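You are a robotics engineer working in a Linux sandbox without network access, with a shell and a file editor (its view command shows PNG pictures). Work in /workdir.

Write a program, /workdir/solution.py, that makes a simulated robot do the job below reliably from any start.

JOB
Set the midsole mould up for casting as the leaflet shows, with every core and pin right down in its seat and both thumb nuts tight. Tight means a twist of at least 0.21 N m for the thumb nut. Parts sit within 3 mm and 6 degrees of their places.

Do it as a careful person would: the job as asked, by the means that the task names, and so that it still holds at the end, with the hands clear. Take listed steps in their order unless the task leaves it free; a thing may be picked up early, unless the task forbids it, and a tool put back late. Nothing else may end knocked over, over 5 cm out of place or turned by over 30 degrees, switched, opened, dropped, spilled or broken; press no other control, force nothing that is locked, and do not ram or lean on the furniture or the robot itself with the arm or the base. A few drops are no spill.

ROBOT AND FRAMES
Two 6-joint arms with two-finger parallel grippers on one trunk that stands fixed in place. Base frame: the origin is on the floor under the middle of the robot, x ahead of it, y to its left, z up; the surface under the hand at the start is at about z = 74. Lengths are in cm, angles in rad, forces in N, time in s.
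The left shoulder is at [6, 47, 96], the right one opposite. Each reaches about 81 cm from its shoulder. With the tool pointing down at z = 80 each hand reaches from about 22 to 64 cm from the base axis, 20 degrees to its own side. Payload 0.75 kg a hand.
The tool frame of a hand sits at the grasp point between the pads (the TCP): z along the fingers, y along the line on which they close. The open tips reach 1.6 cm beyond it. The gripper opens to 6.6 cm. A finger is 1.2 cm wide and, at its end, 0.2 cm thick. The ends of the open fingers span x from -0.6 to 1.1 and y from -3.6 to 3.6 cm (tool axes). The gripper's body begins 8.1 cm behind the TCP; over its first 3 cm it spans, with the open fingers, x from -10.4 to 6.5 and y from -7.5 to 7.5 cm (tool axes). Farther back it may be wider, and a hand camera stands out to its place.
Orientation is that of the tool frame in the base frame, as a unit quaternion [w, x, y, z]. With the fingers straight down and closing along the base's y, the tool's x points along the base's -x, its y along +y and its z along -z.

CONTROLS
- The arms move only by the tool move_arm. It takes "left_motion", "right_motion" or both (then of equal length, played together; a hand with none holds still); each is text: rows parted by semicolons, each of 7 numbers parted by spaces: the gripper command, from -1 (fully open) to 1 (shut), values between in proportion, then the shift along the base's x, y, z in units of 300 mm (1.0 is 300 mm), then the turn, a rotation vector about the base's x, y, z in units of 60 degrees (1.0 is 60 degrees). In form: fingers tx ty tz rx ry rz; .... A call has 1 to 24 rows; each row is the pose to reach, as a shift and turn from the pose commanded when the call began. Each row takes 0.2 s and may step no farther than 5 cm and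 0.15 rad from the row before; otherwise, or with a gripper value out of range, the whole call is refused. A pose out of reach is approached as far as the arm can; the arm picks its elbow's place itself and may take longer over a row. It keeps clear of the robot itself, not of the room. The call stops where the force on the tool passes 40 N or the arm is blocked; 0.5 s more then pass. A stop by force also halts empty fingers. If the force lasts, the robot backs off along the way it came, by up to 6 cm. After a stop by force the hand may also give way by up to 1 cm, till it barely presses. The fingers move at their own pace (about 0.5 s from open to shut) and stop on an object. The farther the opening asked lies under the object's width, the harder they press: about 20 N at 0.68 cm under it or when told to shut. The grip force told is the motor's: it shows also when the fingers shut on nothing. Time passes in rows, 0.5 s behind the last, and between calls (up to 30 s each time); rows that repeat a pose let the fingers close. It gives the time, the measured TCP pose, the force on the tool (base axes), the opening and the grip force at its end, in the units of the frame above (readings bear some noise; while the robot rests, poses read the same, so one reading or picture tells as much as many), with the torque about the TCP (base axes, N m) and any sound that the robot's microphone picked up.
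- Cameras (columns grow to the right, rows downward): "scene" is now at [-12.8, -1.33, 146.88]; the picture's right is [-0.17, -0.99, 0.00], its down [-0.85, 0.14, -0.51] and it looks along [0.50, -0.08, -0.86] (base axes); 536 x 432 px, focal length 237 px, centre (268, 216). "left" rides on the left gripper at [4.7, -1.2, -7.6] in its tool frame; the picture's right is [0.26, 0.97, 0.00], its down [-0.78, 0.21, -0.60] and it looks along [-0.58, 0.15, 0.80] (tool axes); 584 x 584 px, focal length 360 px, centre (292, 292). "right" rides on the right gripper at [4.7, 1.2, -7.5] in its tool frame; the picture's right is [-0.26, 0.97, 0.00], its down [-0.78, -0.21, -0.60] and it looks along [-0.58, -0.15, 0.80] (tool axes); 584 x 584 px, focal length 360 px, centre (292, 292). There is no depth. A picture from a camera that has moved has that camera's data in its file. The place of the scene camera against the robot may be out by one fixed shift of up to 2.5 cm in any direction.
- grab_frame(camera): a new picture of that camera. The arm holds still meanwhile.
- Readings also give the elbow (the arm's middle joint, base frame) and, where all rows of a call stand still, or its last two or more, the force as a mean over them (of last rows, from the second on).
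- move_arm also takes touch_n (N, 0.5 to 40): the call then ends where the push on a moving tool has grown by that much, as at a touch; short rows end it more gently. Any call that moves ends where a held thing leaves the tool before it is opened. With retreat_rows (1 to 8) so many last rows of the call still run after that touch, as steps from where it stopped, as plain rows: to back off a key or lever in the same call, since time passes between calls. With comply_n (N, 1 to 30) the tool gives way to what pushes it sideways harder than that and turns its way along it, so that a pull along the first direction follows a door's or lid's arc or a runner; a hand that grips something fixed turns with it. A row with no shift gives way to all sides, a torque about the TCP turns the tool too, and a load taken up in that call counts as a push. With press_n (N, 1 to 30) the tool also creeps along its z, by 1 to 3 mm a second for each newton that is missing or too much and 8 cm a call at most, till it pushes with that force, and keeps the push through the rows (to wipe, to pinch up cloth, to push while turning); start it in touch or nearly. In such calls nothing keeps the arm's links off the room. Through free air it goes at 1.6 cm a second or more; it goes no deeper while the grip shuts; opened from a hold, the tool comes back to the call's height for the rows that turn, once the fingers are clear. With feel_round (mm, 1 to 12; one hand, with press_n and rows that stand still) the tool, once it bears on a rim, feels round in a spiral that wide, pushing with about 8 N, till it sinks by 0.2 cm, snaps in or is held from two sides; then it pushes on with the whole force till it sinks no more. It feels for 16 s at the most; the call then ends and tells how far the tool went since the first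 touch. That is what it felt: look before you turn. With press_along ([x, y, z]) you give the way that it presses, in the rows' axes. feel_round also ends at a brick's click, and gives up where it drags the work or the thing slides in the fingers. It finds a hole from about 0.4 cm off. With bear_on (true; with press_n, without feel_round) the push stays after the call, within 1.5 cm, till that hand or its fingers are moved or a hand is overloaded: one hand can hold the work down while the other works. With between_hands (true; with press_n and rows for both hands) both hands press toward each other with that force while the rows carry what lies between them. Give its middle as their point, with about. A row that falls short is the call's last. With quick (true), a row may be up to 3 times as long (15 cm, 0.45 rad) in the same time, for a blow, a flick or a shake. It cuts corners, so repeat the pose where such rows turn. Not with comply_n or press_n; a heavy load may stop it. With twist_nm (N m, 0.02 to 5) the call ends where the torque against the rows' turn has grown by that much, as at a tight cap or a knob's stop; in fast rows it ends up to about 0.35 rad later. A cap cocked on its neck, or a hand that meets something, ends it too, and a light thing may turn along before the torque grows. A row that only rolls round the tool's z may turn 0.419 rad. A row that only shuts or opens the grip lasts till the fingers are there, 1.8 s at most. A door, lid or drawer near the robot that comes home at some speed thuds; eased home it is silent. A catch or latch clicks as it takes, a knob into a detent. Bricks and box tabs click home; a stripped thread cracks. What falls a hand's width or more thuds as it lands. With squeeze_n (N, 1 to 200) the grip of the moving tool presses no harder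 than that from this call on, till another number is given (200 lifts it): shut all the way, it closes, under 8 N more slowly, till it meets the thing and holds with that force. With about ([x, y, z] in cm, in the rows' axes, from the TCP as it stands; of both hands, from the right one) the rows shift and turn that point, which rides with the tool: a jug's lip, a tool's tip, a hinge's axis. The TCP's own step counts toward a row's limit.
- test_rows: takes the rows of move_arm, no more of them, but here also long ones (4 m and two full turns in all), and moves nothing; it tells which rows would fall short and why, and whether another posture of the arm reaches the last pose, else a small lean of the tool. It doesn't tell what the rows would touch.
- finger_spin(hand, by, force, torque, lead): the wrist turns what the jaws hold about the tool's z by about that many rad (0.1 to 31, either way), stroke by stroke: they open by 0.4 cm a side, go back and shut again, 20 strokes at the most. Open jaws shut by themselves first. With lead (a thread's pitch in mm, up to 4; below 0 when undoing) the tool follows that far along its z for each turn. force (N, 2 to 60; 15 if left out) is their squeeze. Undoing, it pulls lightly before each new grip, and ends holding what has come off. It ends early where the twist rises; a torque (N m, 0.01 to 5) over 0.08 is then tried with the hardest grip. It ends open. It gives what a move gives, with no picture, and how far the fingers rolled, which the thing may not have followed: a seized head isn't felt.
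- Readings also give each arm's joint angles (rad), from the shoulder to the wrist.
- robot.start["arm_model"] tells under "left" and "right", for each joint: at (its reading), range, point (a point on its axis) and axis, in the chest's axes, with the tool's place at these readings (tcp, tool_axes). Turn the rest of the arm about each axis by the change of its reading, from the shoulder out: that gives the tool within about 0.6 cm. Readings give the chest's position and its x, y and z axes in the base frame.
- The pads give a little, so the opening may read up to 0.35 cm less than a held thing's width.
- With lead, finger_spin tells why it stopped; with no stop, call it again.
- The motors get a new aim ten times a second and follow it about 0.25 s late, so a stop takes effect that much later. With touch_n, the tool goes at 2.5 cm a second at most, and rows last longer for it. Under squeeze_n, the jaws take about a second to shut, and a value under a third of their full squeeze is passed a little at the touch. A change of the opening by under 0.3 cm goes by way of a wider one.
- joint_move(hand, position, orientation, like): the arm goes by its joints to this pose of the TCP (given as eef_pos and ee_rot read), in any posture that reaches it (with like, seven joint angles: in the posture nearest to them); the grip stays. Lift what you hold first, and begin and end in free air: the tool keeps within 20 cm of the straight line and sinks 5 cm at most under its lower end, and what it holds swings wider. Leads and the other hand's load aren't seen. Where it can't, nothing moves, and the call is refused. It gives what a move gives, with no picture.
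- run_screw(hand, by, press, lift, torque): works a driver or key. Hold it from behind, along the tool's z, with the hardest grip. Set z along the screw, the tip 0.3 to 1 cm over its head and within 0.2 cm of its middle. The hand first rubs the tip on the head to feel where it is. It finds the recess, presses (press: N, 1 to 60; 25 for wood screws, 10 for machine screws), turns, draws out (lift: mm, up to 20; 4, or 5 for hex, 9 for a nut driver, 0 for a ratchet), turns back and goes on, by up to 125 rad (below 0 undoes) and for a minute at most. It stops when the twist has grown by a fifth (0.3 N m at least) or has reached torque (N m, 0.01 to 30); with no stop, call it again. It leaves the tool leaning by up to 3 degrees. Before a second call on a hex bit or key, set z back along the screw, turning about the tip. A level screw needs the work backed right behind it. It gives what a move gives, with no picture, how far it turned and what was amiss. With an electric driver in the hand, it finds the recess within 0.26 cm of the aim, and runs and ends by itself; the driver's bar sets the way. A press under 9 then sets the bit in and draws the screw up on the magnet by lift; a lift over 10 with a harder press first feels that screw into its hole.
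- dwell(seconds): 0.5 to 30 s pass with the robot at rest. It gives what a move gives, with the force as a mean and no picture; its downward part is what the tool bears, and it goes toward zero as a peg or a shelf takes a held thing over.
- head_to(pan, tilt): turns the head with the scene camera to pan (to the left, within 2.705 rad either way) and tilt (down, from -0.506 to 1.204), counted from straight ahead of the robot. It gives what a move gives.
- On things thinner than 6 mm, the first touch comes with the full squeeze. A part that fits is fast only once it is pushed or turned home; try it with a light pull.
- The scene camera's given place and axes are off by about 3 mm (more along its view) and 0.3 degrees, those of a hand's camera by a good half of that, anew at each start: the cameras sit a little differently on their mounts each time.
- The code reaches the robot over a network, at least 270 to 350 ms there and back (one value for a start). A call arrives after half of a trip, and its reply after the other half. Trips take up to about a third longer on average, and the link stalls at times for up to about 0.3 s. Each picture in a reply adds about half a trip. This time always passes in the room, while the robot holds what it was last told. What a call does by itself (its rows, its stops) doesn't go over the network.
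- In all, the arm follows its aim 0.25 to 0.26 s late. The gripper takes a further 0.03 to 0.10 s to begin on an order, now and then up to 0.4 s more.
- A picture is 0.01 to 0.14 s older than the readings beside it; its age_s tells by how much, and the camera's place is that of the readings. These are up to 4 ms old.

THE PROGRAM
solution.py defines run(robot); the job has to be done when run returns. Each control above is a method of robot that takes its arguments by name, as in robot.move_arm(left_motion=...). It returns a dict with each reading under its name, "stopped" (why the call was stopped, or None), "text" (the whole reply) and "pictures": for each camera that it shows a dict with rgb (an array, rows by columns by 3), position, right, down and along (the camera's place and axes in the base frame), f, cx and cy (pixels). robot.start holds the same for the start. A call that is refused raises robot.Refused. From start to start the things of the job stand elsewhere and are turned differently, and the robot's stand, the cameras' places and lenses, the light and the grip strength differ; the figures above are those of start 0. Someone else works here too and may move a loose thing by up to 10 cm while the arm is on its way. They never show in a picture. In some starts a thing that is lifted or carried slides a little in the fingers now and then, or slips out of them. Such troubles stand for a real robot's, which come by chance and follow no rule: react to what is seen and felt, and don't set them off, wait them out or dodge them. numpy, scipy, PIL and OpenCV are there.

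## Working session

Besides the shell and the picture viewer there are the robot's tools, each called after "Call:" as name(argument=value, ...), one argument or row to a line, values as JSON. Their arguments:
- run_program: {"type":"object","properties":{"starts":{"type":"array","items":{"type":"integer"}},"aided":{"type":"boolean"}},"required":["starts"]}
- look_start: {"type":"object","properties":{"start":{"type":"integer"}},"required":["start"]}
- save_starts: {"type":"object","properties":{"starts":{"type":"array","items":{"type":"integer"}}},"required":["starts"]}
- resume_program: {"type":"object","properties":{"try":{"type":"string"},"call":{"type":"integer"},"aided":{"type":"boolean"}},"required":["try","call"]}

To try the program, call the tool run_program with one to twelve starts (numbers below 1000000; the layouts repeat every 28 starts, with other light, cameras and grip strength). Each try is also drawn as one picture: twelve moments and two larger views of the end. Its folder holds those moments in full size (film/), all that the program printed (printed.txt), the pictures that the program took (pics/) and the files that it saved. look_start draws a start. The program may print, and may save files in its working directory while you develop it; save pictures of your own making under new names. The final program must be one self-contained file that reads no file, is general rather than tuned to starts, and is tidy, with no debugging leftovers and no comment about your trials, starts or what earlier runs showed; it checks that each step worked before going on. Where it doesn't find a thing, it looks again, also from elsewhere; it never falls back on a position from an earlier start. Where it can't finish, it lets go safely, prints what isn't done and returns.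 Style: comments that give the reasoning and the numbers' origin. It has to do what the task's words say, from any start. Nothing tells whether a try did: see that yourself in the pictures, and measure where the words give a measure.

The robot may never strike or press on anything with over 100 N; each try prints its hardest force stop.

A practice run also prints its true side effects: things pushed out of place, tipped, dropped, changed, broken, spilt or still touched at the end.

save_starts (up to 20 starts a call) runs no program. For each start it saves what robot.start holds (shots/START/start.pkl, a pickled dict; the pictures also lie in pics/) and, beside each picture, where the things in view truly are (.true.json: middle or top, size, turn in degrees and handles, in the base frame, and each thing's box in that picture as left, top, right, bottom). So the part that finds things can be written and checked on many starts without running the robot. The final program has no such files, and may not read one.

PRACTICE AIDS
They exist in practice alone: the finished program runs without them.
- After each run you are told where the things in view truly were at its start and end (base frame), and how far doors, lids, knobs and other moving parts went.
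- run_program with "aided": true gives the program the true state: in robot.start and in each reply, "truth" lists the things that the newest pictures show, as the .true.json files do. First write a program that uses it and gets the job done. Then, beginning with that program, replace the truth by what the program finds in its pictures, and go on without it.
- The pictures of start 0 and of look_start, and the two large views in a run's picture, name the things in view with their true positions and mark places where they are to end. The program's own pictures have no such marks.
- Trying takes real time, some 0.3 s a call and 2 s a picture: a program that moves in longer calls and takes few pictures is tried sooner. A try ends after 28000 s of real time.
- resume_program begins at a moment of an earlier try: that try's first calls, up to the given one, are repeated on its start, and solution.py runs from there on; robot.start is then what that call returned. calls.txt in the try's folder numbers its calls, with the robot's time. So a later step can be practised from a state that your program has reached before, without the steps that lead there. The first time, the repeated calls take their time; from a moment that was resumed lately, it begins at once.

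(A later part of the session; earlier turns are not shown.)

View /workdir/view/a.png

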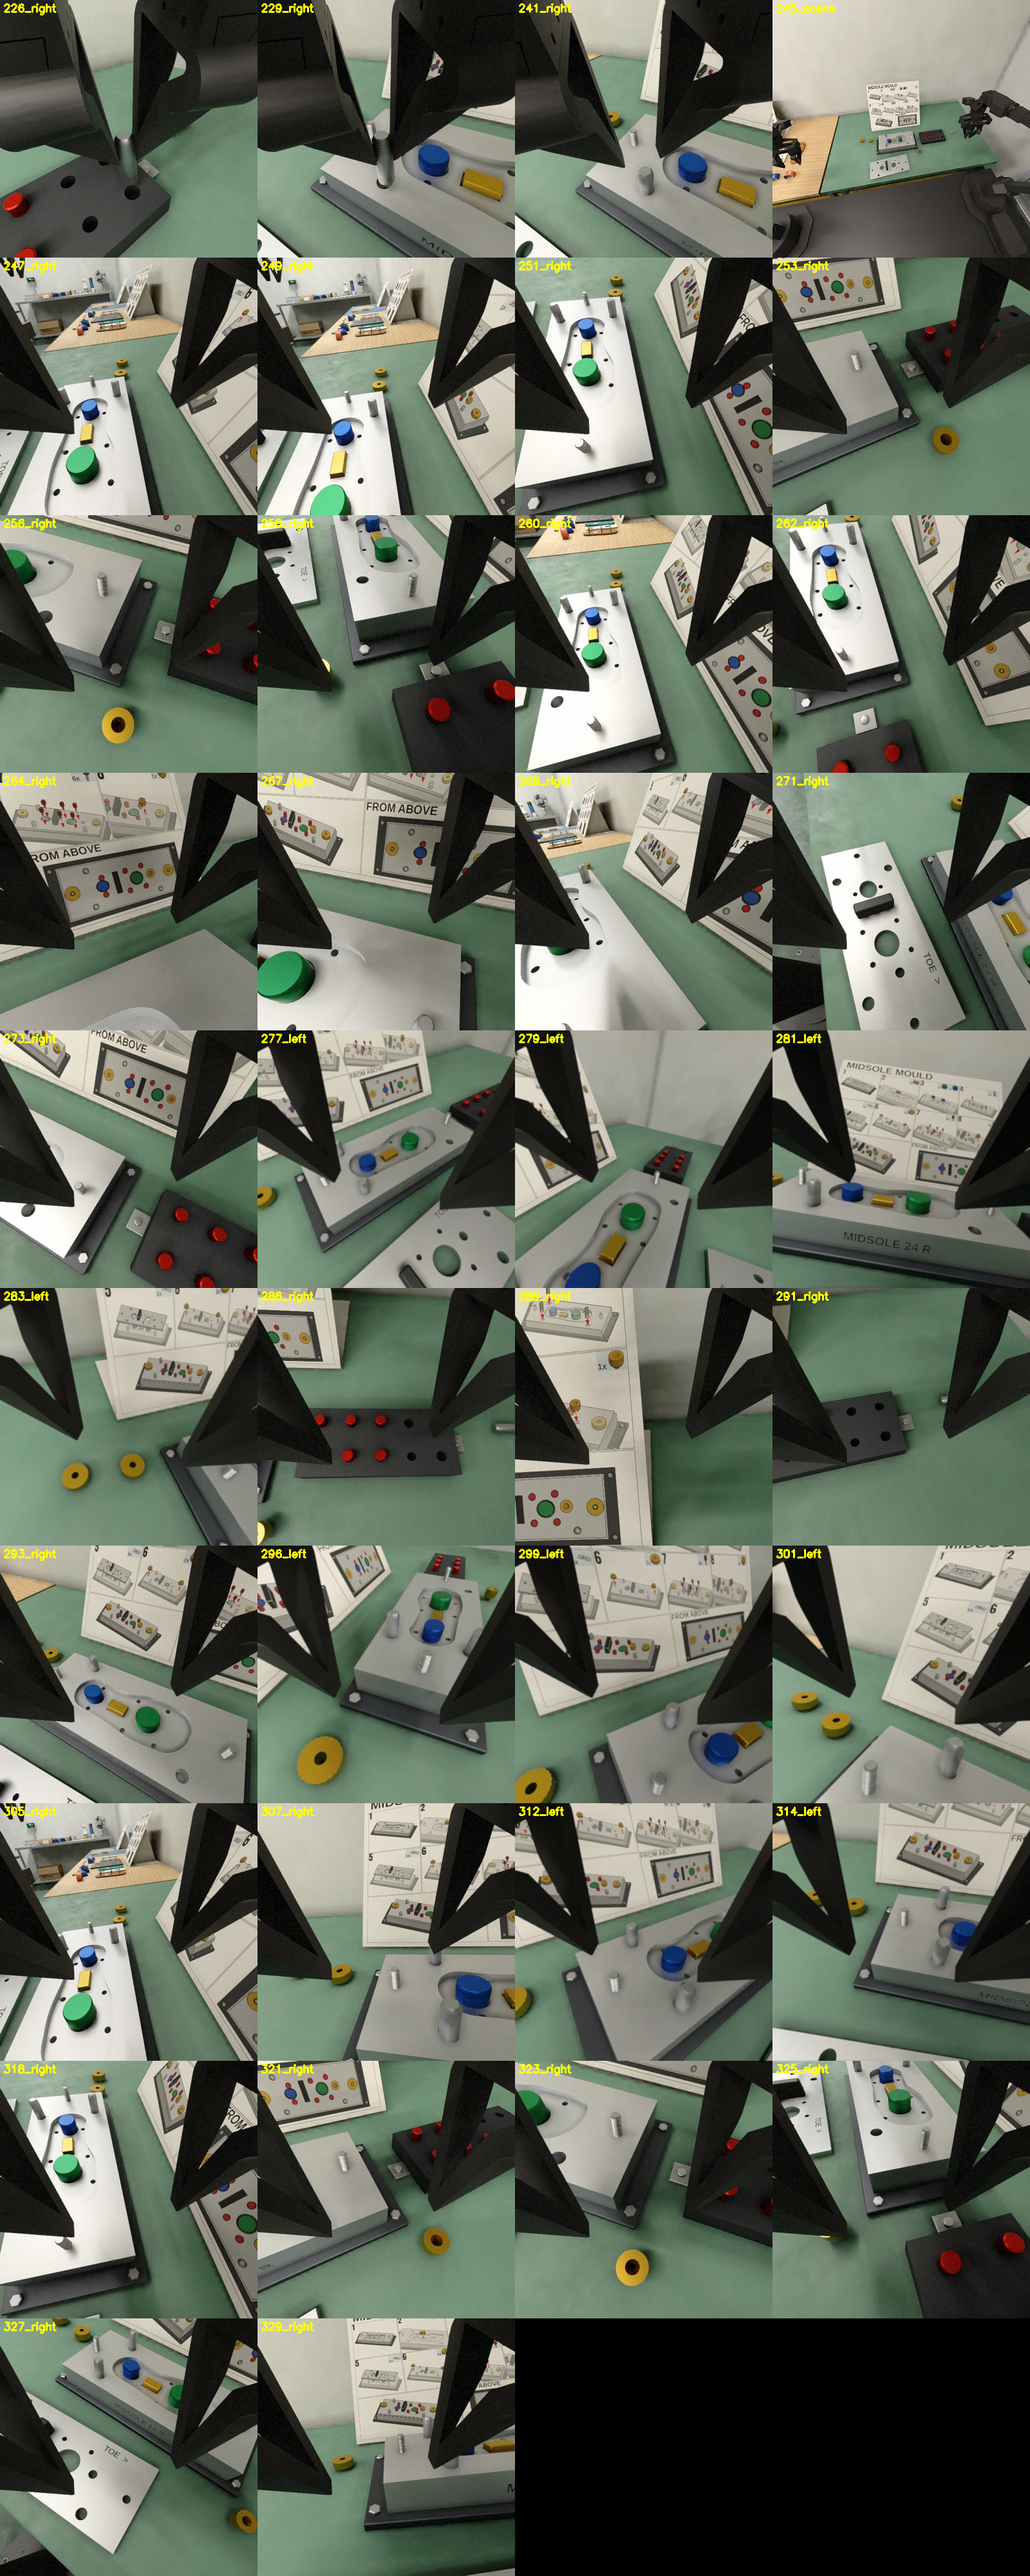

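```bash
cd /workdir; cat src/80_job.py
```

```text
# ---------------------------------------------------------------- the job

class Seat:
    """A place in the mould: the height of the part's foot there, and how far it has to go in."""

    def __init__(self, kind, place, height, depth):
        self.kind, self.offset, self.depth = kind, pose((*place, height)), depth
        self.part, self.done, self.tries = None, False, 0
        self.thread = THREAD        # how far a nut has yet to go down


def leaflet_steps():
    top = PLATE_THICKNESS
    return [[Seat(ARCH, ARCH_SEAT, -1.4, 0.6)],
            [Seat(BALL, BALL_SEAT, -1.4, 0.6)],
            [Seat(HEEL, HEEL_SEAT, -1.4, 0.6)],
            [Seat(GUIDE, place, -1.8, 1.8) for place in GUIDE_HOLES],
            [Seat(PLATE, (0, 0), 0.0, 2.6)],
            [Seat(NUT, place, top, 1.2) for place in STUDS],
            [Seat(PIN, place, top - PIN.neck, PIN.neck) for place in PIN_HOLES],
            [Seat(BUSH, SPRUE_HOLE, top - 0.7, 0.7)]]


class Job(Hands):
    def __init__(self, robot):
        super().__init__(robot)
        self.steps = leaflet_steps()
        self.last_seen = None

    # ---- finding

    def survey(self):
        bench, wrong = self.bench, []
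        for pan, tilt in ((-0.15, 0.8), (0.15, 0.7), (-0.45, 0.9), (0.5, 0.8), (0.0, 0.95)):
            view = self.overview(pan, tilt)
            if bench.lay_out(view, wrong):
                bench.find_plate(view)
                bench.notice(view)
                try:
                    self.use(min(self.arms, key=lambda arm: apart(bench.rack, pose(arm.chain.shoulder))))
                    return self.see_rack()
                except Setback as setback:
                    print(setback)
                    wrong = [] if self.arm.calibrated or wrong else [bench.mould]
                    for arm in self.arms:
                        self.park(arm)
                        arm.forget()
        raise Missing("the mould and the rack can't be made out")

    def at_hand(self, kind):
        return [part for part in self.bench.parts if part.kind is kind and part.loose and not part.vague]

    def see_plate(self, part):
        """At first the plate is taken to lie level, though either way round."""
        ways = (0.8, 0.0, 0.04, 0.003), (0.4, 0.5, 1.0, 0.1), (0.7, -0.7, 1.0, 0.1)
        slant, side, height, lean = ways[part.looks - 1]
        for view in self.views_of(part.middle, 22, [(slant, side)]):
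            view.blocked_by(self.bench.screens(part))
            fits = []
            for T in (part.T, part.T @ upright((0, 0, 0), np.pi)):
                cov = self.arm.doubt(view, T) + resting(T, T[:3, 3], 1.5, height, lean, 0.1)
                fits.append(view.find(PLATE.edges, T, cov, 0.12))
            fit = max(fits, key=lambda fit: fit.count)
            if fit.share > 0.6:
                part.T, part.vague = fit.T, False

    def inspect(self, kind, count=1):
        """Has a close look at what might be such a part, until so many are at hand. Tells whether they are."""
        bench = self.bench
        for _ in range(16):
            vague = [part for part in bench.parts if part.vague and part.kind.hue == kind.hue and part.looks < 3 and
                     (part.kind is PLATE) == (kind is PLATE)]
            if len(self.at_hand(kind)) >= count or not vague:
                break
            part = min(vague, key=lambda part: np.linalg.norm(part.middle - self.arm.chain.shoulder) +
                       10 * part.looks + 100 * part.doubtful)
            part.looks += 1
            if kind is PLATE:
                self.see_plate(part)
            elif part.looks == 1 and kind is not GUIDE:
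                for view in self.views_of(part.middle, 17, [(0.8, 0.0)]):
                    bench.notice(view)
            elif views := list(self.views_of(part.middle, 14, [(0.7, -0.9), (0.3, 0.0), (0.7, 0.9)])):
                bench.make_out(views, part)
        return len(self.at_hand(kind)) >= count

    def sweep(self, kind, points, near, count=1):
        """Looks at these points with the hands' cameras, the nearest first, until so many such parts are at hand."""
        while not self.inspect(kind, count):
            if not len(points):
                return False
            point = points[np.linalg.norm(points - near, axis=1).argmin()]
            done = np.linalg.norm(points - point, axis=1) < 2
            for view in self.views_of(point, 21, [(0.4, 0.0)]):
                self.bench.notice(view)
                done |= self.bench.shows(view, points) & (np.linalg.norm(points - view.camera[:3, 3], axis=1) < 30)
                if kind is GUIDE:
                    self.bench.notice_guide(view, points[done])
            points = points[~done]
        return True

    def find(self, kind):
        """Sees to it that a part of this kind is at hand. One that has gone astray is looked for at once, where it
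        was last seen. Then it looks from the head, then where the head can't see, and then everywhere in reach."""
        bench = self.bench
        if self.last_seen is None and self.inspect(kind):
            return
        near = bench.mould[:3, 3] if self.last_seen is None else self.last_seen
        points = np.array([(x, y, bench.level_under(np.array([x, y, 0.0])) + 1.0)
                           for x, y in View.GRID[::8, ::8][bench.top[::8, ::8]]
                           if min(np.linalg.norm(arm.chain.shoulder[:2] - (x, y)) for arm in self.arms) < 72])
        points = points[LEAFLET_WEDGE.at(bench.leaflet).gap(points) > 0]
        if self.last_seen is not None and kind is not PLATE:
            count = sum(seat.kind is kind and seat.part is None for seats in self.steps for seat in seats)
            self.sweep(kind, points[np.linalg.norm((points - near)[:, :2], axis=1) < 11], near, count)
        self.last_seen = None
        if self.inspect(kind):
            return
        view = self.overview()
        bench.notice(view)
        if kind is PLATE:
            bench.find_plate(view)
        elif not self.sweep(kind, points[~bench.shows(view, points)], near):
            # It may have been taken for another part of its colour.
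            for part in bench.parts:
                if part.loose and part.kind.hue == kind.hue and part.kind is not PLATE:
                    part.doubt()
            self.sweep(kind, points, near)
        if not self.inspect(kind):
            raise Missing(f"no {kind.name} is to be found")

    def study(self, part):
        """Looks from several sides at an oval core, whose turn one picture tells only to about 2 degrees."""
        bench, kind = self.bench, part.kind
        if kind in (BALL, HEEL) and part.yaw_doubt > 0.005 and lean_of(part.T) < 0.1:
            yaw, turns = yaw_of(part.T), []
            ways = [(0.8, side) for side in (-1.2, -0.4, 0.4, 1.2)]
            for view in self.views_of(apply(part.T, UP * kind.height), 10.5, ways):
                if bench.shows_part(view, part):
                    fitted = bench.measure(view, part, self.arm.doubt(view, part.T))
                    seen = view.oval_yaw(kind, part.T) if fitted else None
                    if seen is not None:
                        turns.append(wrap(seen - yaw, np.pi))
                    if part.loose:
                        self.make_sure(view, part, fitted)
            if turns:
                part.T, part.yaw_doubt = upright(part.T[:3, 3], yaw + np.median(turns)), 0.002

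    # ---- one seat

    def height_in(self, view, seat, least_share=0.5):
        """How high a picture shows a seat's part to stand over its place; None if it doesn't show it there."""
        part, T = seat.part, self.seen @ self.bench.mould @ seat.offset
        T = T @ upright((0, 0, 0), yaw_of(inv(T) @ part.T))
        view.blocked_by(self.bench.screens(part))
        starts = [raised(T, height) for height in np.arange(0, seat.depth + 0.1, 0.3)]
        cov = resting(T, T[:3, 3], 0.05, 0.5, 0.01, part.yaw_doubt)
        fit = view.best_fit(part.kind.edges, T, cov, starts)
        if fit.share < least_share:
            return None
        part.T = inv(self.seen) @ fit.T
        return fit.T[2, 3] - T[2, 3]

    def bring(self, seat):
        """Takes a part to its seat, or one stage on the way there."""
        bench, kind = self.bench, seat.kind
        self.find(kind)
        parts = self.at_hand(kind)
        for part in parts:
            self.study(part)
        # After a mishap the arch core may have rolled over, and only its width between the fingers tells that.
        gauge = kind is ARCH and seat.tries > 1
        move = plan_move(bench, self.arms, parts, bench.mould @ seat.offset, seat.depth + 1.4, gauge)
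        if move is None:
            parts[0].doubt()
            raise Setback(f"the {kind.name} can't be gripped where it lies")
        arm, part, goal, opening = move.arm, move.part, move.goal, move.leave_opening
        self.take(move)
        if np.abs(arm.held @ move.grip - np.eye(4)).max() > 0.3 and kind is not PLATE:
            # It has slid in the fingers, so another turn of the hand may now suit it better.
            choice = plan_turn(bench, arm, goal, seat.depth + 1.4)
            goal, opening = (goal, opening) if choice[0] is None else choice
        if not move.final:
            return self.lay(goal, opening)
        if kind is PLATE:
            # The plate will hide the mould, so the hand takes its bearings short of it.
            T = raised(goal, 6.5) @ inv(arm.held)
            self.go(pose(10 * unit(T[:3, 0] * (1, 1, 0))) @ T)
            self.sight()
        if kind is NUT:
            self.start_thread(goal, seat.depth)
        else:
            self.insert(goal, seat.depth)
        self.let_go(part, opening)
        part.loose, seat.part, seat.thread = False, part, THREAD
        if kind is PLATE:
            self.landmark = PLATE.edges

    def fill(self, seat):
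        if seat.part is None:
            self.bring(seat)
        if seat.part is not None:
            if seat.kind is NUT:
                self.tighten(seat)
            self.confirm(seat)
            seat.done = True

    def is_down(self, seat):
        """A picture tells a part's height to about 1.5 mm. Where one leaves a doubt, others are taken."""
        limit = 0.3 if seat.kind is NUT else 0.18
        # A core that sits cocked on its pocket's edge still matches half of the edges of a level one.
        height = self.height_in(self.sight(), seat, 0.72)
        if height is not None and height <= limit:
            return True
        views = self.views_of(seat.part.middle, 13, [(0.9, 0.5), (0.9, -0.5), (0.6, 0.0)])
        return any(height is not None and height <= limit
                   for height in (self.height_in(view, seat, 0.6) for view in views))

    def lies_flat(self, seat):
        """A core can rest on the rim of its pocket, 0.6 up, and so lean by the angles given here. On the arch core,
        the one lean hardly shows along its length and the other hardly from the side, so the look is cornerwise."""
        bench, part, middle = self.bench, seat.part, pose(seat.kind.body.middle)
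        leans = np.diag((0.75, 0.25, 0) if seat.kind is ARCH else (0.35, 0.35, 0))[:2]
        rests = [np.eye(4)] + [middle @ pose(0.3 * UP, rotm(lean)) @ inv(middle) for lean in (*leans, *-leans)]
        corner = wrap(yaw_of(bench.mould) + np.pi / 4 - self.arm.bearing(part.middle), np.pi / 2)
        ways = [(0.8, corner), (0.65, corner + 0.25), (0.9, corner - 0.25), (0.7, corner + 0.5), (0.7, corner - 0.5)]
        for view in self.views_of(part.middle, 12, ways):
            view.blocked_by(bench.screens(part))
            T = self.seen @ bench.mould @ seat.offset
            fits = [view.fit(seat.kind.edges, P, resting(P, part.middle, 0.1, 0.3, 0.12, 0.1)) for P in T @ rests]
            fit = max(fits, key=lambda fit: fit.score)
            cornerwise = np.abs(unit((inv(T) @ view.camera)[:2, 3])).min() > np.sin(0.35)
            if cornerwise and fit.share > 0.7 and lean_of(fit.T) < 0.1 and fit.T[2, 3] < T[2, 3] + 0.18:
                return True
        return False

    def confirm(self, seat):
        """A part that isn't right in its seat is taken out again. Of the 6 degrees allowed, 3.5 are granted."""
        part, kind = seat.part, seat.kind
        if not self.is_down(seat) or (kind in (ARCH, BALL, HEEL) and not self.lies_flat(seat)):
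            if kind is not NUT:
                part.doubt()
                seat.part = None
            raise Lost(part.middle, f"the {kind.name} isn't down in its seat")
        self.study(part)
        if kind in (BALL, HEEL) and abs(wrap(yaw_of(inv(self.bench.mould) @ part.T), np.pi)) > 0.06:
            part.loose, seat.part = True, None
            raise Setback(f"the {kind.name} is turned in its seat")

    # ---- the thumb nuts

    def start_thread(self, goal, depth):
        """Sets the nut on its stud and gives it a first turn, bearing down so that the thread takes."""
        arm, centre = self.arm, goal[:3, 3]
        goals = swung(raised(goal, THREAD), centre, np.arange(0, 0.9, 0.1))
        strains = arm.strain(arm.joints_for(goals @ inv(arm.held)))
        self.insert(goals[np.cumprod(strains <= strains[0] + 0.7).sum() - 1], depth - THREAD)
        path = arm.joints_for(swung(raised(arm.tool, -0.4), apply(arm.tool, arm.held[:3, 3]), -np.arange(0, 1.7, 0.1)))
        count = max(1, np.cumprod(arm.strain(path) < 3).sum())
        arm.follow(path[:count], bear=True)

    def tighten(self, seat):
        """Runs the nut down stroke by stroke, and then turns it on until it withstands the grip."""
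        nut, centre = seat.part, apply(self.bench.mould, seat.offset[:3, 3])
        # The hand strays by up to 0.6 on its way back round the nut.
        opening = NUT.width + 1.7
        _, first, span, arm = min(((*plan_stroke(self.bench, arm, nut, centre, opening), arm) for arm in self.arms),
                                  key=lambda choice: choice[0])
        if first is None:
            raise Missing("there is no room to turn the thumb nut")
        self.use(arm)
        arm.opening, pad = opening, TIP - 0.35 * UP
        self.go(raised(first, THREAD + 2.0))
        # Seven steps make an eighth of a turn; two more are kept in reserve.
        step, last = np.pi / 28, round(span * 28 / np.pi)
        turned, look_at, begin = 0.0, 0.0, 0
        while turned < 3 * 2 * np.pi * THREAD / PITCH:
            if turned >= look_at:
                seen = self.height_in(self.sight(), seat)
                if seen is None:
                    nut.doubt()
                    seat.part = None
                    raise Lost(nut.middle, "the thumb nut has come off its stud")
                # Once the thread has taken, counting the turns tells the height better than a picture does.
                seat.thread = np.clip(np.clip(seat.thread, seen - 0.2, seen + 0.2), 0, THREAD)
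                poses, look_at = self.seen @ swung(first, centre, -step * np.arange(last + 3)), turned + 2 * np.pi
            arm.settle(pad, apply(raised(poses[begin], seat.thread), pad), 0.12, 3, 0.2)
            arm.grip(0)
            if not -0.45 < arm.width - NUT.width < 0.2:
                raise Setback("the fingers didn't close on the thumb nut")
            stroke = raised(poses, seat.thread - 0.25 * (seat.thread > THREAD - 0.2))
            if seat.thread > 0.15:
                arm.follow(arm.joints_for(stroke[begin:last + 1]), bear=True, twist_nm=0.25)
                look_at = 0.0 if arm.reading["stopped"] else look_at
            elif self.wrench(stroke[begin + 1:], pad):
                return self.let_go(nut)
            end = np.argmin([np.linalg.norm(rotv(T[:3, :3].T @ arm.tool[:3, :3])) for T in stroke])
            turned += max(step * (end - begin), 0.5)
            seat.thread = max(0, seat.thread - step * (end - begin) * PITCH / (2 * np.pi))
            # A stroke that broke off near the end probably began on the corners, so the next begins elsewhere.
            begin = (begin + 2) % 6 if seat.thread < 0.15 and end < last - 1 else 0
            arm.grip(opening)
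            arm.follow(arm.joints_for(raised(poses[max(end, begin)::-1][:max(end - begin, 0) + 1], seat.thread + 0.1)))
        raise Missing("the thumb nut doesn't come tight")

    def wrench(self, stroke, pad):
        """Turns by a few degrees at a time, and tells whether the nut has prised the fingers open. Its flats rise
        by 1.1 cm a rad, so the least grip of 20 N takes 0.22 N m for that, and about 0.1 N m more for friction.
        Turning on from there would only work the fingers off the nut."""
        arm, path = self.arm, self.arm.joints_for(stroke)
        least, done, middle = arm.width, 0, apply(stroke[0], pad)
        while done < len(path) and arm.width > NUT.width - 0.37:
            resisted = arm.width > least + 0.03
            steps = path[done:done + 1] if resisted else path[:-2][done:done + 3]
            if not len(steps) or np.linalg.norm((apply(arm.tool, pad) - middle)[:2]) > 0.55:
                break
            arm.follow(steps, 2, bear=True)
            if arm.width > least + 0.125:
                return True
            least, done = min(least, arm.width), done + len(steps)
        return False

    def recover(self):
        """Empties the hand and takes it clear. What it holds goes into the rack, on a free spot of the bench, or else
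        on what lies right under it."""
        arm, part = self.arm, self.arm.load
        for step in [self.lift, self.rack_up, self.lay_aside] * (not arm.overloaded) + [self.lower]:
            if arm.load is not None and not arm.slipped:
                with suppress(Setback, self.robot.Refused):
                    step()
        if arm.slipped:
            # What has slipped out is first looked for straight under the hand.
            T, arm.load = arm.tool @ arm.held, None
            level = self.bench.level_under(apply(T, part.kind.body.middle), part)
            fall = apply(T, part.kind.points)[:, 2].min() - level
            part.T, part.loose, part.vague, part.looks = raised(T, -max(fall, 0)), True, True, 0
            self.last_seen = part.middle
        with suppress(Setback, self.robot.Refused):
            self.let_go(part)

    def work(self):
        self.survey()
        for seats in self.steps:
            # The hand leans over what is nearer to it, so far seats come first. One that gives trouble waits.
            seats.sort(key=lambda seat: -apart(self.bench.mould @ seat.offset, pose(self.arm.chain.shoulder)))
            while empty := [seat for seat in seats if not seat.done]:
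                seat = min(empty, key=lambda seat: seat.tries // 4)
                if seat.tries == 16:
                    raise Missing(f"the {seat.kind.name} couldn't be seated")
                seat.tries += 1
                try:
                    self.fill(seat)
                except Missing:
                    raise
                except (Setback, self.robot.Refused) as setback:
                    print(setback)
                    if isinstance(setback, Lost):
                        self.last_seen = setback.place
                    self.recover()


def run(robot):
    job = Job(robot)
    try:
        job.work()
    except (Setback, robot.Refused) as setback:
        print("Gave up:", setback)
        job.recover()
    left = [seat.kind.name for seats in job.steps for seat in seats if not seat.done]
    if left:
        print("Not done:", ", ".join(left))
    for arm in job.arms:
        with suppress(Setback, robot.Refused):
            job.park(arm)
```

```bash
cd /workdir; cat src/60_plan.py
```

```text
# ---------------------------------------------------------------- choosing how to hold and where to look from

SPARE = 1.1                 # how much wider than a part the fingers open
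LEAST_SPARE = 0.45          # where there is no room for that; the hand is set to about 0.15


def tool_axes(tilt, azimuth=0.0):
    """Fingers down, leaning by tilt toward the azimuth; the camera is on the side away from it."""
    return rotm(UP * azimuth) @ rotm((0, -tilt, 0)) @ np.diag([-1.0, 1.0, -1.0])


def hand_dots(arm, opening):
    """Points on the fingers and on the rest of the hand, in the tool's frame."""
    return finger_dots(opening), arm.body


def clearance(arm, T, dots, solids, level=-np.inf):
    """The least gap between the hand at T and some solids. The fingers aren't tested against what stays under the
    level; the body, whose shape is known less well, counts as 0.5 cm larger."""
    fingers, body = (apply(T, points) for points in dots)
    least = 5.0
    for solid in solids:
        top = solid.points[:, 2].max()
        for points, larger in ((body, 0.5), (fingers, 0.0))[:1 + (top > level + 0.1)]:
            points = points[points[:, 2] < top + least + larger]
            if len(points):
                least = min(least, solid.gap(points).min() - larger)
    # The robot keeps its hands off its own deck, which lies behind x = 17 and under z = 88. Places here are those
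    # that the head sees, so the deck is shifted with the shoulder.
    deck = min(np.maximum(points[:, 0] - 16.8 - arm.errors[12], points[:, 2] - 87.8).min()
               for points in (fingers, body))
    return min(least, deck, body[:, 2].min() - BENCH - 0.5)


class Grips:
    """Ways to hold a part: tool poses in its frame, each with the width between the pads and a cost."""

    def __init__(self, ways):
        self.poses, self.widths, self.costs = (np.array(column) for column in zip(*ways))
        self.by_ends = np.abs(self.poses[:, 2, 1]) > 0.5


def grips_for(kind):
    # The fingers close across the part's length, turned by one of these angles. An oval is so nearly round that
    # friction holds it at any angle.
    closings = {ARCH: [0, np.pi / 2], PLATE: [np.pi / 2, -np.pi / 2]}.get(
        kind, np.arange(-3, 5) * np.pi / 8 if kind.period else [0])
    ways = []

    def add(hold, axes, width, cost, depths=(0.8, 0.5, 0.25, 0.0)):
        ways.extend((pose((*kind.body.middle[:2], hold), axes) @ pose(UP * depth - TIP), width,
                     cost + 2 * (0.8 - depth) ** 2) for depth in depths)

    for closing in closings:
        width = np.ptp(kind.body.points @ heading(closing + np.pi / 2))
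        for (rank, hold), tilt in product(enumerate(kind.holds), np.arange(-36, 36) * np.pi / 36):
            cost = 0.6 * abs(np.sin(closing)) + abs(np.sin(2 * closing)) + 0.4 * rank
            add(hold, tool_axes(tilt, closing), width, cost)
        # What has rolled up to a wall is taken by its two ends, or a pin by those of its head, over the stem.
        for end in (-1, 1) * kind.rolls:
            axes = rotm(UP * closing) @ rotm((end * np.pi / 2, 0, 0))
            add(kind.height / 2, axes, kind.height, 2.0)
            if kind is PIN:
                add(kind.body.middle[2], axes, kind.height - kind.neck, 2.0, [-0.2])
    if kind is PIN:
        # A steep hand reaches well past the axis of so short a head only across its top.
        for tilt in np.arange(5, 13) * np.pi / 36:
            add(3.3, tool_axes(tilt), kind.width, 0.4, [0.5])
    return Grips(ways)


class Site:
    """A pose of a part, as a place where one arm takes it or leaves it. Each grip can be used in every turn that
    leaves the part looking the same."""

    def __init__(self, bench, arm, part, T, grips, rise=3.5, wanted=None, shunned=False):
        kind = part.kind
        self.bench, self.arm, self.part, self.T = bench, arm, part, T
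        self.grips, self.turns, self.known = grips, kind.turns, {}
        self.solids = bench.solids(part)
        self.level = bench.level_under(apply(T, kind.body.middle), part)
        if kind is PLATE:
            self.solids, self.level = self.solids + [PLATE_SLAB.at(T)], T[2, 3] + PLATE_THICKNESS
        self.tools = T @ kind.turns @ grips.poses[:, None]
        upward, height = self.tools[..., 2, :3], self.tools[..., 2, 3]
        ends = height + upward @ TIP - 0.49 * np.abs(upward[..., 0])
        floor = ends - self.level - (grips.widths[:, None] / 2 + 0.9) * np.abs(upward[..., 1])
        if abs(self.level - bench.mould[2, 3] - FLOOR) < 0.01:
            # The cavity is wide enough for the fingers, so its walls don't count. They may come down to its floor,
            # since a core that is well into its pocket drops the rest of the way.
            self.level, floor = bench.mould[2, 3], floor + 0.3
        likely = (floor > 0.28) & (upward[..., 2] < -0.45)
        if wanted is not None:
            likely &= wanted[:, None]
        tools = self.tools[likely]
        # Tilted a little with the camera low, the hand sees a part's foot and the hole under it.
        tilt = -np.arcsin(tools[:, 2, 0])
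        self.costs = np.full(floor.shape, np.inf)
        q = arm.joints_for(tools)
        self.costs[likely] = (arm.strain(q) + 0.2 * arm.strain(arm.joints_for(raised(tools, rise))) +
                              np.where(tilt > 0.25, 2.0, 4.0) * (tilt - 0.25) ** 2 +
                              8 * np.maximum(0.55 - floor[likely], 0) ** 2 +
                              0.08 * np.fmax(arm.outreach(q) - arm.LIFTING_REACH, 0) * (kind is PLATE))
        if kind.rolls and abs(T[2, 2]) < 0.7:
            # A lying part is squeezed out of the fingers unless they reach past its axis.
            self.costs += 40 * np.maximum(ends - apply(T, kind.body.middle)[2] + 0.25, 0) ** 2 * ~grips.by_ends[:, None]
        for tool in part.missed:
            self.costs += 3 * (np.abs(self.tools - tool).max((-1, -2)) < 0.35)
        self.costs += 20 * np.reshape(shunned, (-1, 1))
        self.bounds = self.costs.min(1)

    def best(self, grip):
        """The cost of a grip in its best turn, that turn, and how wide the fingers may open there."""
        if grip not in self.known:
            best = np.inf, None, None
            for spare, extra in ((SPARE, 0.0), (LEAST_SPARE, 2.5)):
                opening = self.grips.widths[grip] + spare
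                dots = hand_dots(self.arm, opening)
                for turn in np.argsort(self.costs[grip]):
                    if self.costs[grip, turn] + extra >= best[0]:
                        break
                    gap = clearance(self.arm, self.tools[grip, turn], dots, self.solids, self.level)
                    cost = self.costs[grip, turn] + extra + 6 * max(0.9 - gap, 0) ** 2
                    if gap > 0.1 and cost < best[0]:
                        best = cost, self.turns[turn], opening
            self.known[grip] = best
        return self.known[grip]

    def can_lift(self, grip):
        return (self.part.kind is not PLATE or
                plan_drag(self.bench, self.arm, self.part, self.T, self.tools[grip, 0]) is not None)


class Move:
    """The cheapest way for one arm to take a part from one site to another, if there is one below a limit."""

    def __init__(self, part, source, target, limit=np.inf):
        self.part, self.arm, self.cost, self.final = part, source.arm, np.inf, True
        self.level = source.level
        grips = source.grips
        bounds = grips.costs + source.bounds + target.bounds
        for grip in np.argsort(bounds):
            if bounds[grip] >= min(self.cost, limit):
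                break
            leave, leave_turn, leave_opening = target.best(grip)
            if (leave < np.inf and grips.costs[grip] + leave + source.best(grip)[0] < min(self.cost, limit) and
                    source.can_lift(grip)):
                take, self.take_turn, self.take_opening = source.best(grip)
                self.cost = grips.costs[grip] + leave + take
                self.grip, self.width = grips.poses[grip], grips.widths[grip]
                self.goal, self.leave_opening = target.T @ leave_turn, leave_opening


def plan_drag(bench, arm, part, T, tool):
    """The shortest free way to slide the plate from T to where the shoulder can lift it; None if there is none."""
    solids, dots = bench.solids(part), apply(T, part.kind.dots)
    dots = dots[dots[:, 2] > T[2, 3] + 0.3]

    def gaps(way):
        return np.array([solid.gap(dots + way).min() for solid in solids])

    needed = np.minimum(gaps(0 * UP) - 0.1, 1.5)
    directions = [-heading(arm.bearing(tool[:3, 3]) + turn) for turn in (0, 0.4, -0.4, 0.8, -0.8, 1.2, -1.2)]
    for length in np.arange(0, 15, 1.0):
        for direction in directions:
            way = length * direction
            if (arm.outreach(arm.joints_for(pose(way) @ tool)) < arm.LIFTING_REACH and
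                    bench.bears(apply(T, 0.6 * PLATE_SLAB.points) + way) and
                    all((gaps(part_way * direction) > needed).all() for part_way in np.arange(length, 0, -1.5))):
                return way
    return None


def free_spots(bench, part, near):
    """Poses in which a part could lie on the open bench, spot by spot outward from a point."""
    kind, solids = part.kind, bench.solids(part)
    for spot in sorted(scattered(upright((*near, BENCH)), 21, 3.0), key=lambda T: np.linalg.norm(T[:2, 3] - near)):
        poses = []
        for rest in kind.rests:
            span = 2 * np.pi if abs(rest[2, 2]) < 0.5 else kind.period or 0.1
            for yaw in np.arange(0, span - 0.01, np.pi / 6):
                T = spot @ upright((0, 0, 0), yaw_of(bench.mould) + yaw) @ rest
                dots = apply(T, kind.dots)
                if bench.bears(dots) and min(solid.gap(dots).min() for solid in solids) > (1.8 if kind is PLATE else 3):
                    poses.append(T)
        if poses:
            yield poses


def plan_move(bench, arms, parts, goal, rise, gauge):
    """The next move toward a goal for one of some like parts: straight there if that is handy enough, else to a spot
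    on the bench where either hand can take it in another way. With gauge, the last grip should be across its width."""
    grips = grips_for(parts[0].kind)
    best, least, ends = None, np.inf, []
    for part in parts:
        sources = [Site(bench, arm, part, part.T, grips) for arm in arms]
        shunned = gauge & (grips.widths > part.kind.width + 0.1)
        targets = [Site(bench, arm, part, goal, grips, rise, shunned=shunned) for arm in arms]
        ends += [(part, source, target) for source in sources for target in targets
                 if source.bounds.min() + target.bounds.min() < np.inf]
        # What lies against something may be propped up by 15 degrees, which hardly shows in the fingers. Laid on the
        # open bench, it settles flat.
        dots = apply(part.T, part.kind.dots)
        risk = 8 * (abs(part.T[2, 2]) < 0.7 and min(solid.gap(dots).min() for solid in bench.solids(part)) < 0.5)
        for source, target in zip(sources, targets):
            move = Move(part, source, target, least - risk)
            if move.cost < np.inf:
                best, least = move, move.cost + risk
    # Setting a part down and taking it again is only worth it where it spares much awkwardness.
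    extra = 4
    for part, source, target in sorted(ends, key=lambda end: end[1].bounds.min() + end[2].bounds.min()):
        # Each arm works most easily about 27 cm ahead of its shoulder and as far inward.
        near = np.mean([site.arm.chain.shoulder[:2] * (1, 0.43) + (27, 0) for site in (source, target)], axis=0)
        for count, poses in zip(range(10), free_spots(bench, part, near)):
            if source.bounds.min() + target.bounds.min() + extra >= least or (count >= 3 and least < np.inf):
                break
            for T in poses:
                first = Move(part, source, Site(bench, source.arm, part, T, grips, wanted=source.bounds < np.inf),
                             least - extra - target.bounds.min())
                if first.cost < np.inf:
                    second = Move(part, Site(bench, target.arm, part, T, grips, wanted=target.bounds < np.inf), target,
                                  least - extra - first.cost)
                    if second.cost < np.inf:
                        best, least, first.final = first, first.cost + second.cost + extra, False
    return best


def plan_turn(bench, arm, goal, rise):
    """The turn of a goal that best suits the hold that the hand has on its part, and how wide the fingers may open
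    there. The goal is None if no turn will do."""
    hold = Grips([(inv(arm.held), arm.width + 0.15, 0.0)])
    _, turn, opening = Site(bench, arm, arm.load, goal, hold, rise).best(0)
    return (None, None) if turn is None else (goal @ turn, opening)


def plan_aside(bench, arm):
    """Where the part in the hand can be put down on the bench, with the grip that it has."""
    part, dots = arm.load, hand_dots(arm, arm.width + SPARE)
    for poses in free_spots(bench, part, arm.chain.shoulder[:2] * (1, 0.55) + (30, 0)):
        poses = (np.array(poses)[:, None] @ part.kind.turns).reshape(-1, 4, 4)
        tools = poses @ inv(arm.held)
        costs = arm.strain(arm.joints_for(tools)) + 3 * (1 + tools[:, 2, 2])
        for k in np.argsort(costs)[:np.isfinite(costs).sum()]:
            if (apply(tools[k], dots[0])[:, 2].min() > BENCH and
                    clearance(arm, tools[k], dots, bench.solids(part)) > 0.5):
                return poses[k]
    raise Missing(f"there is no room to put the {part.kind.name} down")


def plan_stroke(bench, arm, nut, centre, opening):
    """A cost, the tool's pose at the beginning of a clockwise stroke on a nut that is down, and the stroke's angle.
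    The nut has eight flats, so a stroke is a whole number of eighths."""
    dots, solids, choices = hand_dots(arm, opening), bench.solids(nut), []
    for eighths in (4, 3, 2, 1):
        span = eighths * np.pi / 4
        for tilt in np.arange(0, 1.0, 0.05):
            for middle in arm.bearing(centre) + np.arange(-1.2, 1.21, 0.1):
                # The fingers' ends stay 0.45 over the plate and reach a little past the stud.
                T = pose(centre + UP * (0.55 + 0.25 * np.sin(tilt) + 0.35 * np.cos(tilt)),
                         tool_axes(tilt, middle + span / 2)) @ pose(0.35 * UP - TIP)
                poses = swung(T, centre, np.linspace(0.1, -span - 0.25, 9))
                strain = arm.strain(arm.joints_for(np.array([poses, raised(poses, THREAD + 0.3)])))
                choices.append((strain.max() + 3 * tilt ** 2 + 4 / eighths, T, span, poses))
    for cost, T, span, poses in sorted(choices, key=lambda choice: choice[0]):
        if cost < np.inf and all(clearance(arm, P, dots, solids, centre[2]) > 0.45 for P in poses):
            return cost, T, span
    return np.inf, None, None


def viewpoint(bench, arm, point, distance, slant=0.8, side=0.0):
    """A cost and a tool pose from which the hand's camera sees a point. The line of sight should lean by slant from
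    the vertical and be turned by side from the arm's own bearing."""
    solids, dots, choices = bench.solids(), hand_dots(arm, arm.FULL_WIDTH), []
    for tilt in np.arange(-0.2, 0.9, 0.15):
        for turn in np.arange(-1.5, 1.6, 0.25):
            axes = tool_axes(tilt, arm.bearing(point) + turn)
            for lower in (0.0, 0.25, 0.45):
                sight = axes @ rotm((0, lower, 0)) @ arm.mount[:3, 2]
                for further in (1.0, 1.12, 1.3, 1.6):
                    choices.append((pose(point - further * distance * sight - axes @ arm.mount[:3, 3], axes),
                                    12 * (np.arccos(-sight[2]) - slant) ** 2 + 3 * (turn - side) ** 2 + lower +
                                    4 * (further - 1)))
    poses, costs = (np.array(column) for column in zip(*choices))
    costs += arm.strain(arm.joints_for(poses))
    blocks = [solid for solid in solids if solid.gap(point) > 0.8]
    for k in np.argsort(costs)[:np.isfinite(costs).sum()]:
        eye = apply(poses[k], arm.mount[:3, 3])
        if (apply(poses[k], dots[0])[:, 2].min() > BENCH + 3 and
                not any(solid.hides(point, eye, 0.6) for solid in blocks) and
                clearance(arm, poses[k], dots, solids) > (1.5 if arm.calibrated else 4.5)):
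            return costs[k], poses[k]
    return np.inf, None


def plan_way(bench, arm, goal):
    """Joint values up, across and down to a tool pose. The way is as low as is safe, so that a part that slips
    doesn't fall far."""
    here, solids = arm.tool, bench.solids(arm.load)
    fingers, body = hand_dots(arm, max(arm.width, arm.opening))
    if arm.load is not None:
        fingers = np.vstack([fingers, apply(arm.held, arm.load.kind.dots)])
    step = 3.0 if arm.load is None else 2.2

    def gap(T):
        return clearance(arm, T, (fingers, body), solids)

    def free(poses, margin):
        return all(gap(T) > margin for T in poses)

    def lifted(T, height, back):
        """T at that height, and at least so far back toward the shoulder as the arm's length asks for."""
        for way in np.arange(back, 15, 1.0):
            P = pose(UP * max(height - T[2, 3], 0) - way * heading(arm.bearing(T[:3, 3]))) @ T
            if arm.joints_for(P)[2] > 0.45:
                slope = (between(T, P, share) for share in np.linspace(0.2, 1, 5))
                return P if not way or free(slope, min(gap(T) - 0.1, 1.4)) else None
        return None

    for back in (0, 5, 10):
        for height in min(here[2, 3], goal[2, 3]) + np.arange(0, 24, 1.5):
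            start, end = lifted(here, height, back), lifted(goal, height, back)
            if start is None or end is None:
                continue
            across = arm.arc(start, end, step)
            poses = [start] + [arm.tool_at(q) for q in across]
            if all(apply(T, fingers)[:, 2].min() > BENCH + 2.5 for T in poses) and free(poses, 1.4):
                # The arm follows 0.25 s late; a row's wait at each corner keeps it from cutting them.
                up = [] if apart(start, here) < 0.2 else [arm.line(here, start, 1.5), arm.joints_for(start)]
                down = [] if apart(end, goal) < 0.01 else [across[-1], arm.line(end, goal, 1.5)]
                return np.vstack(up + [across] + down)
    raise Setback("no free way")
```

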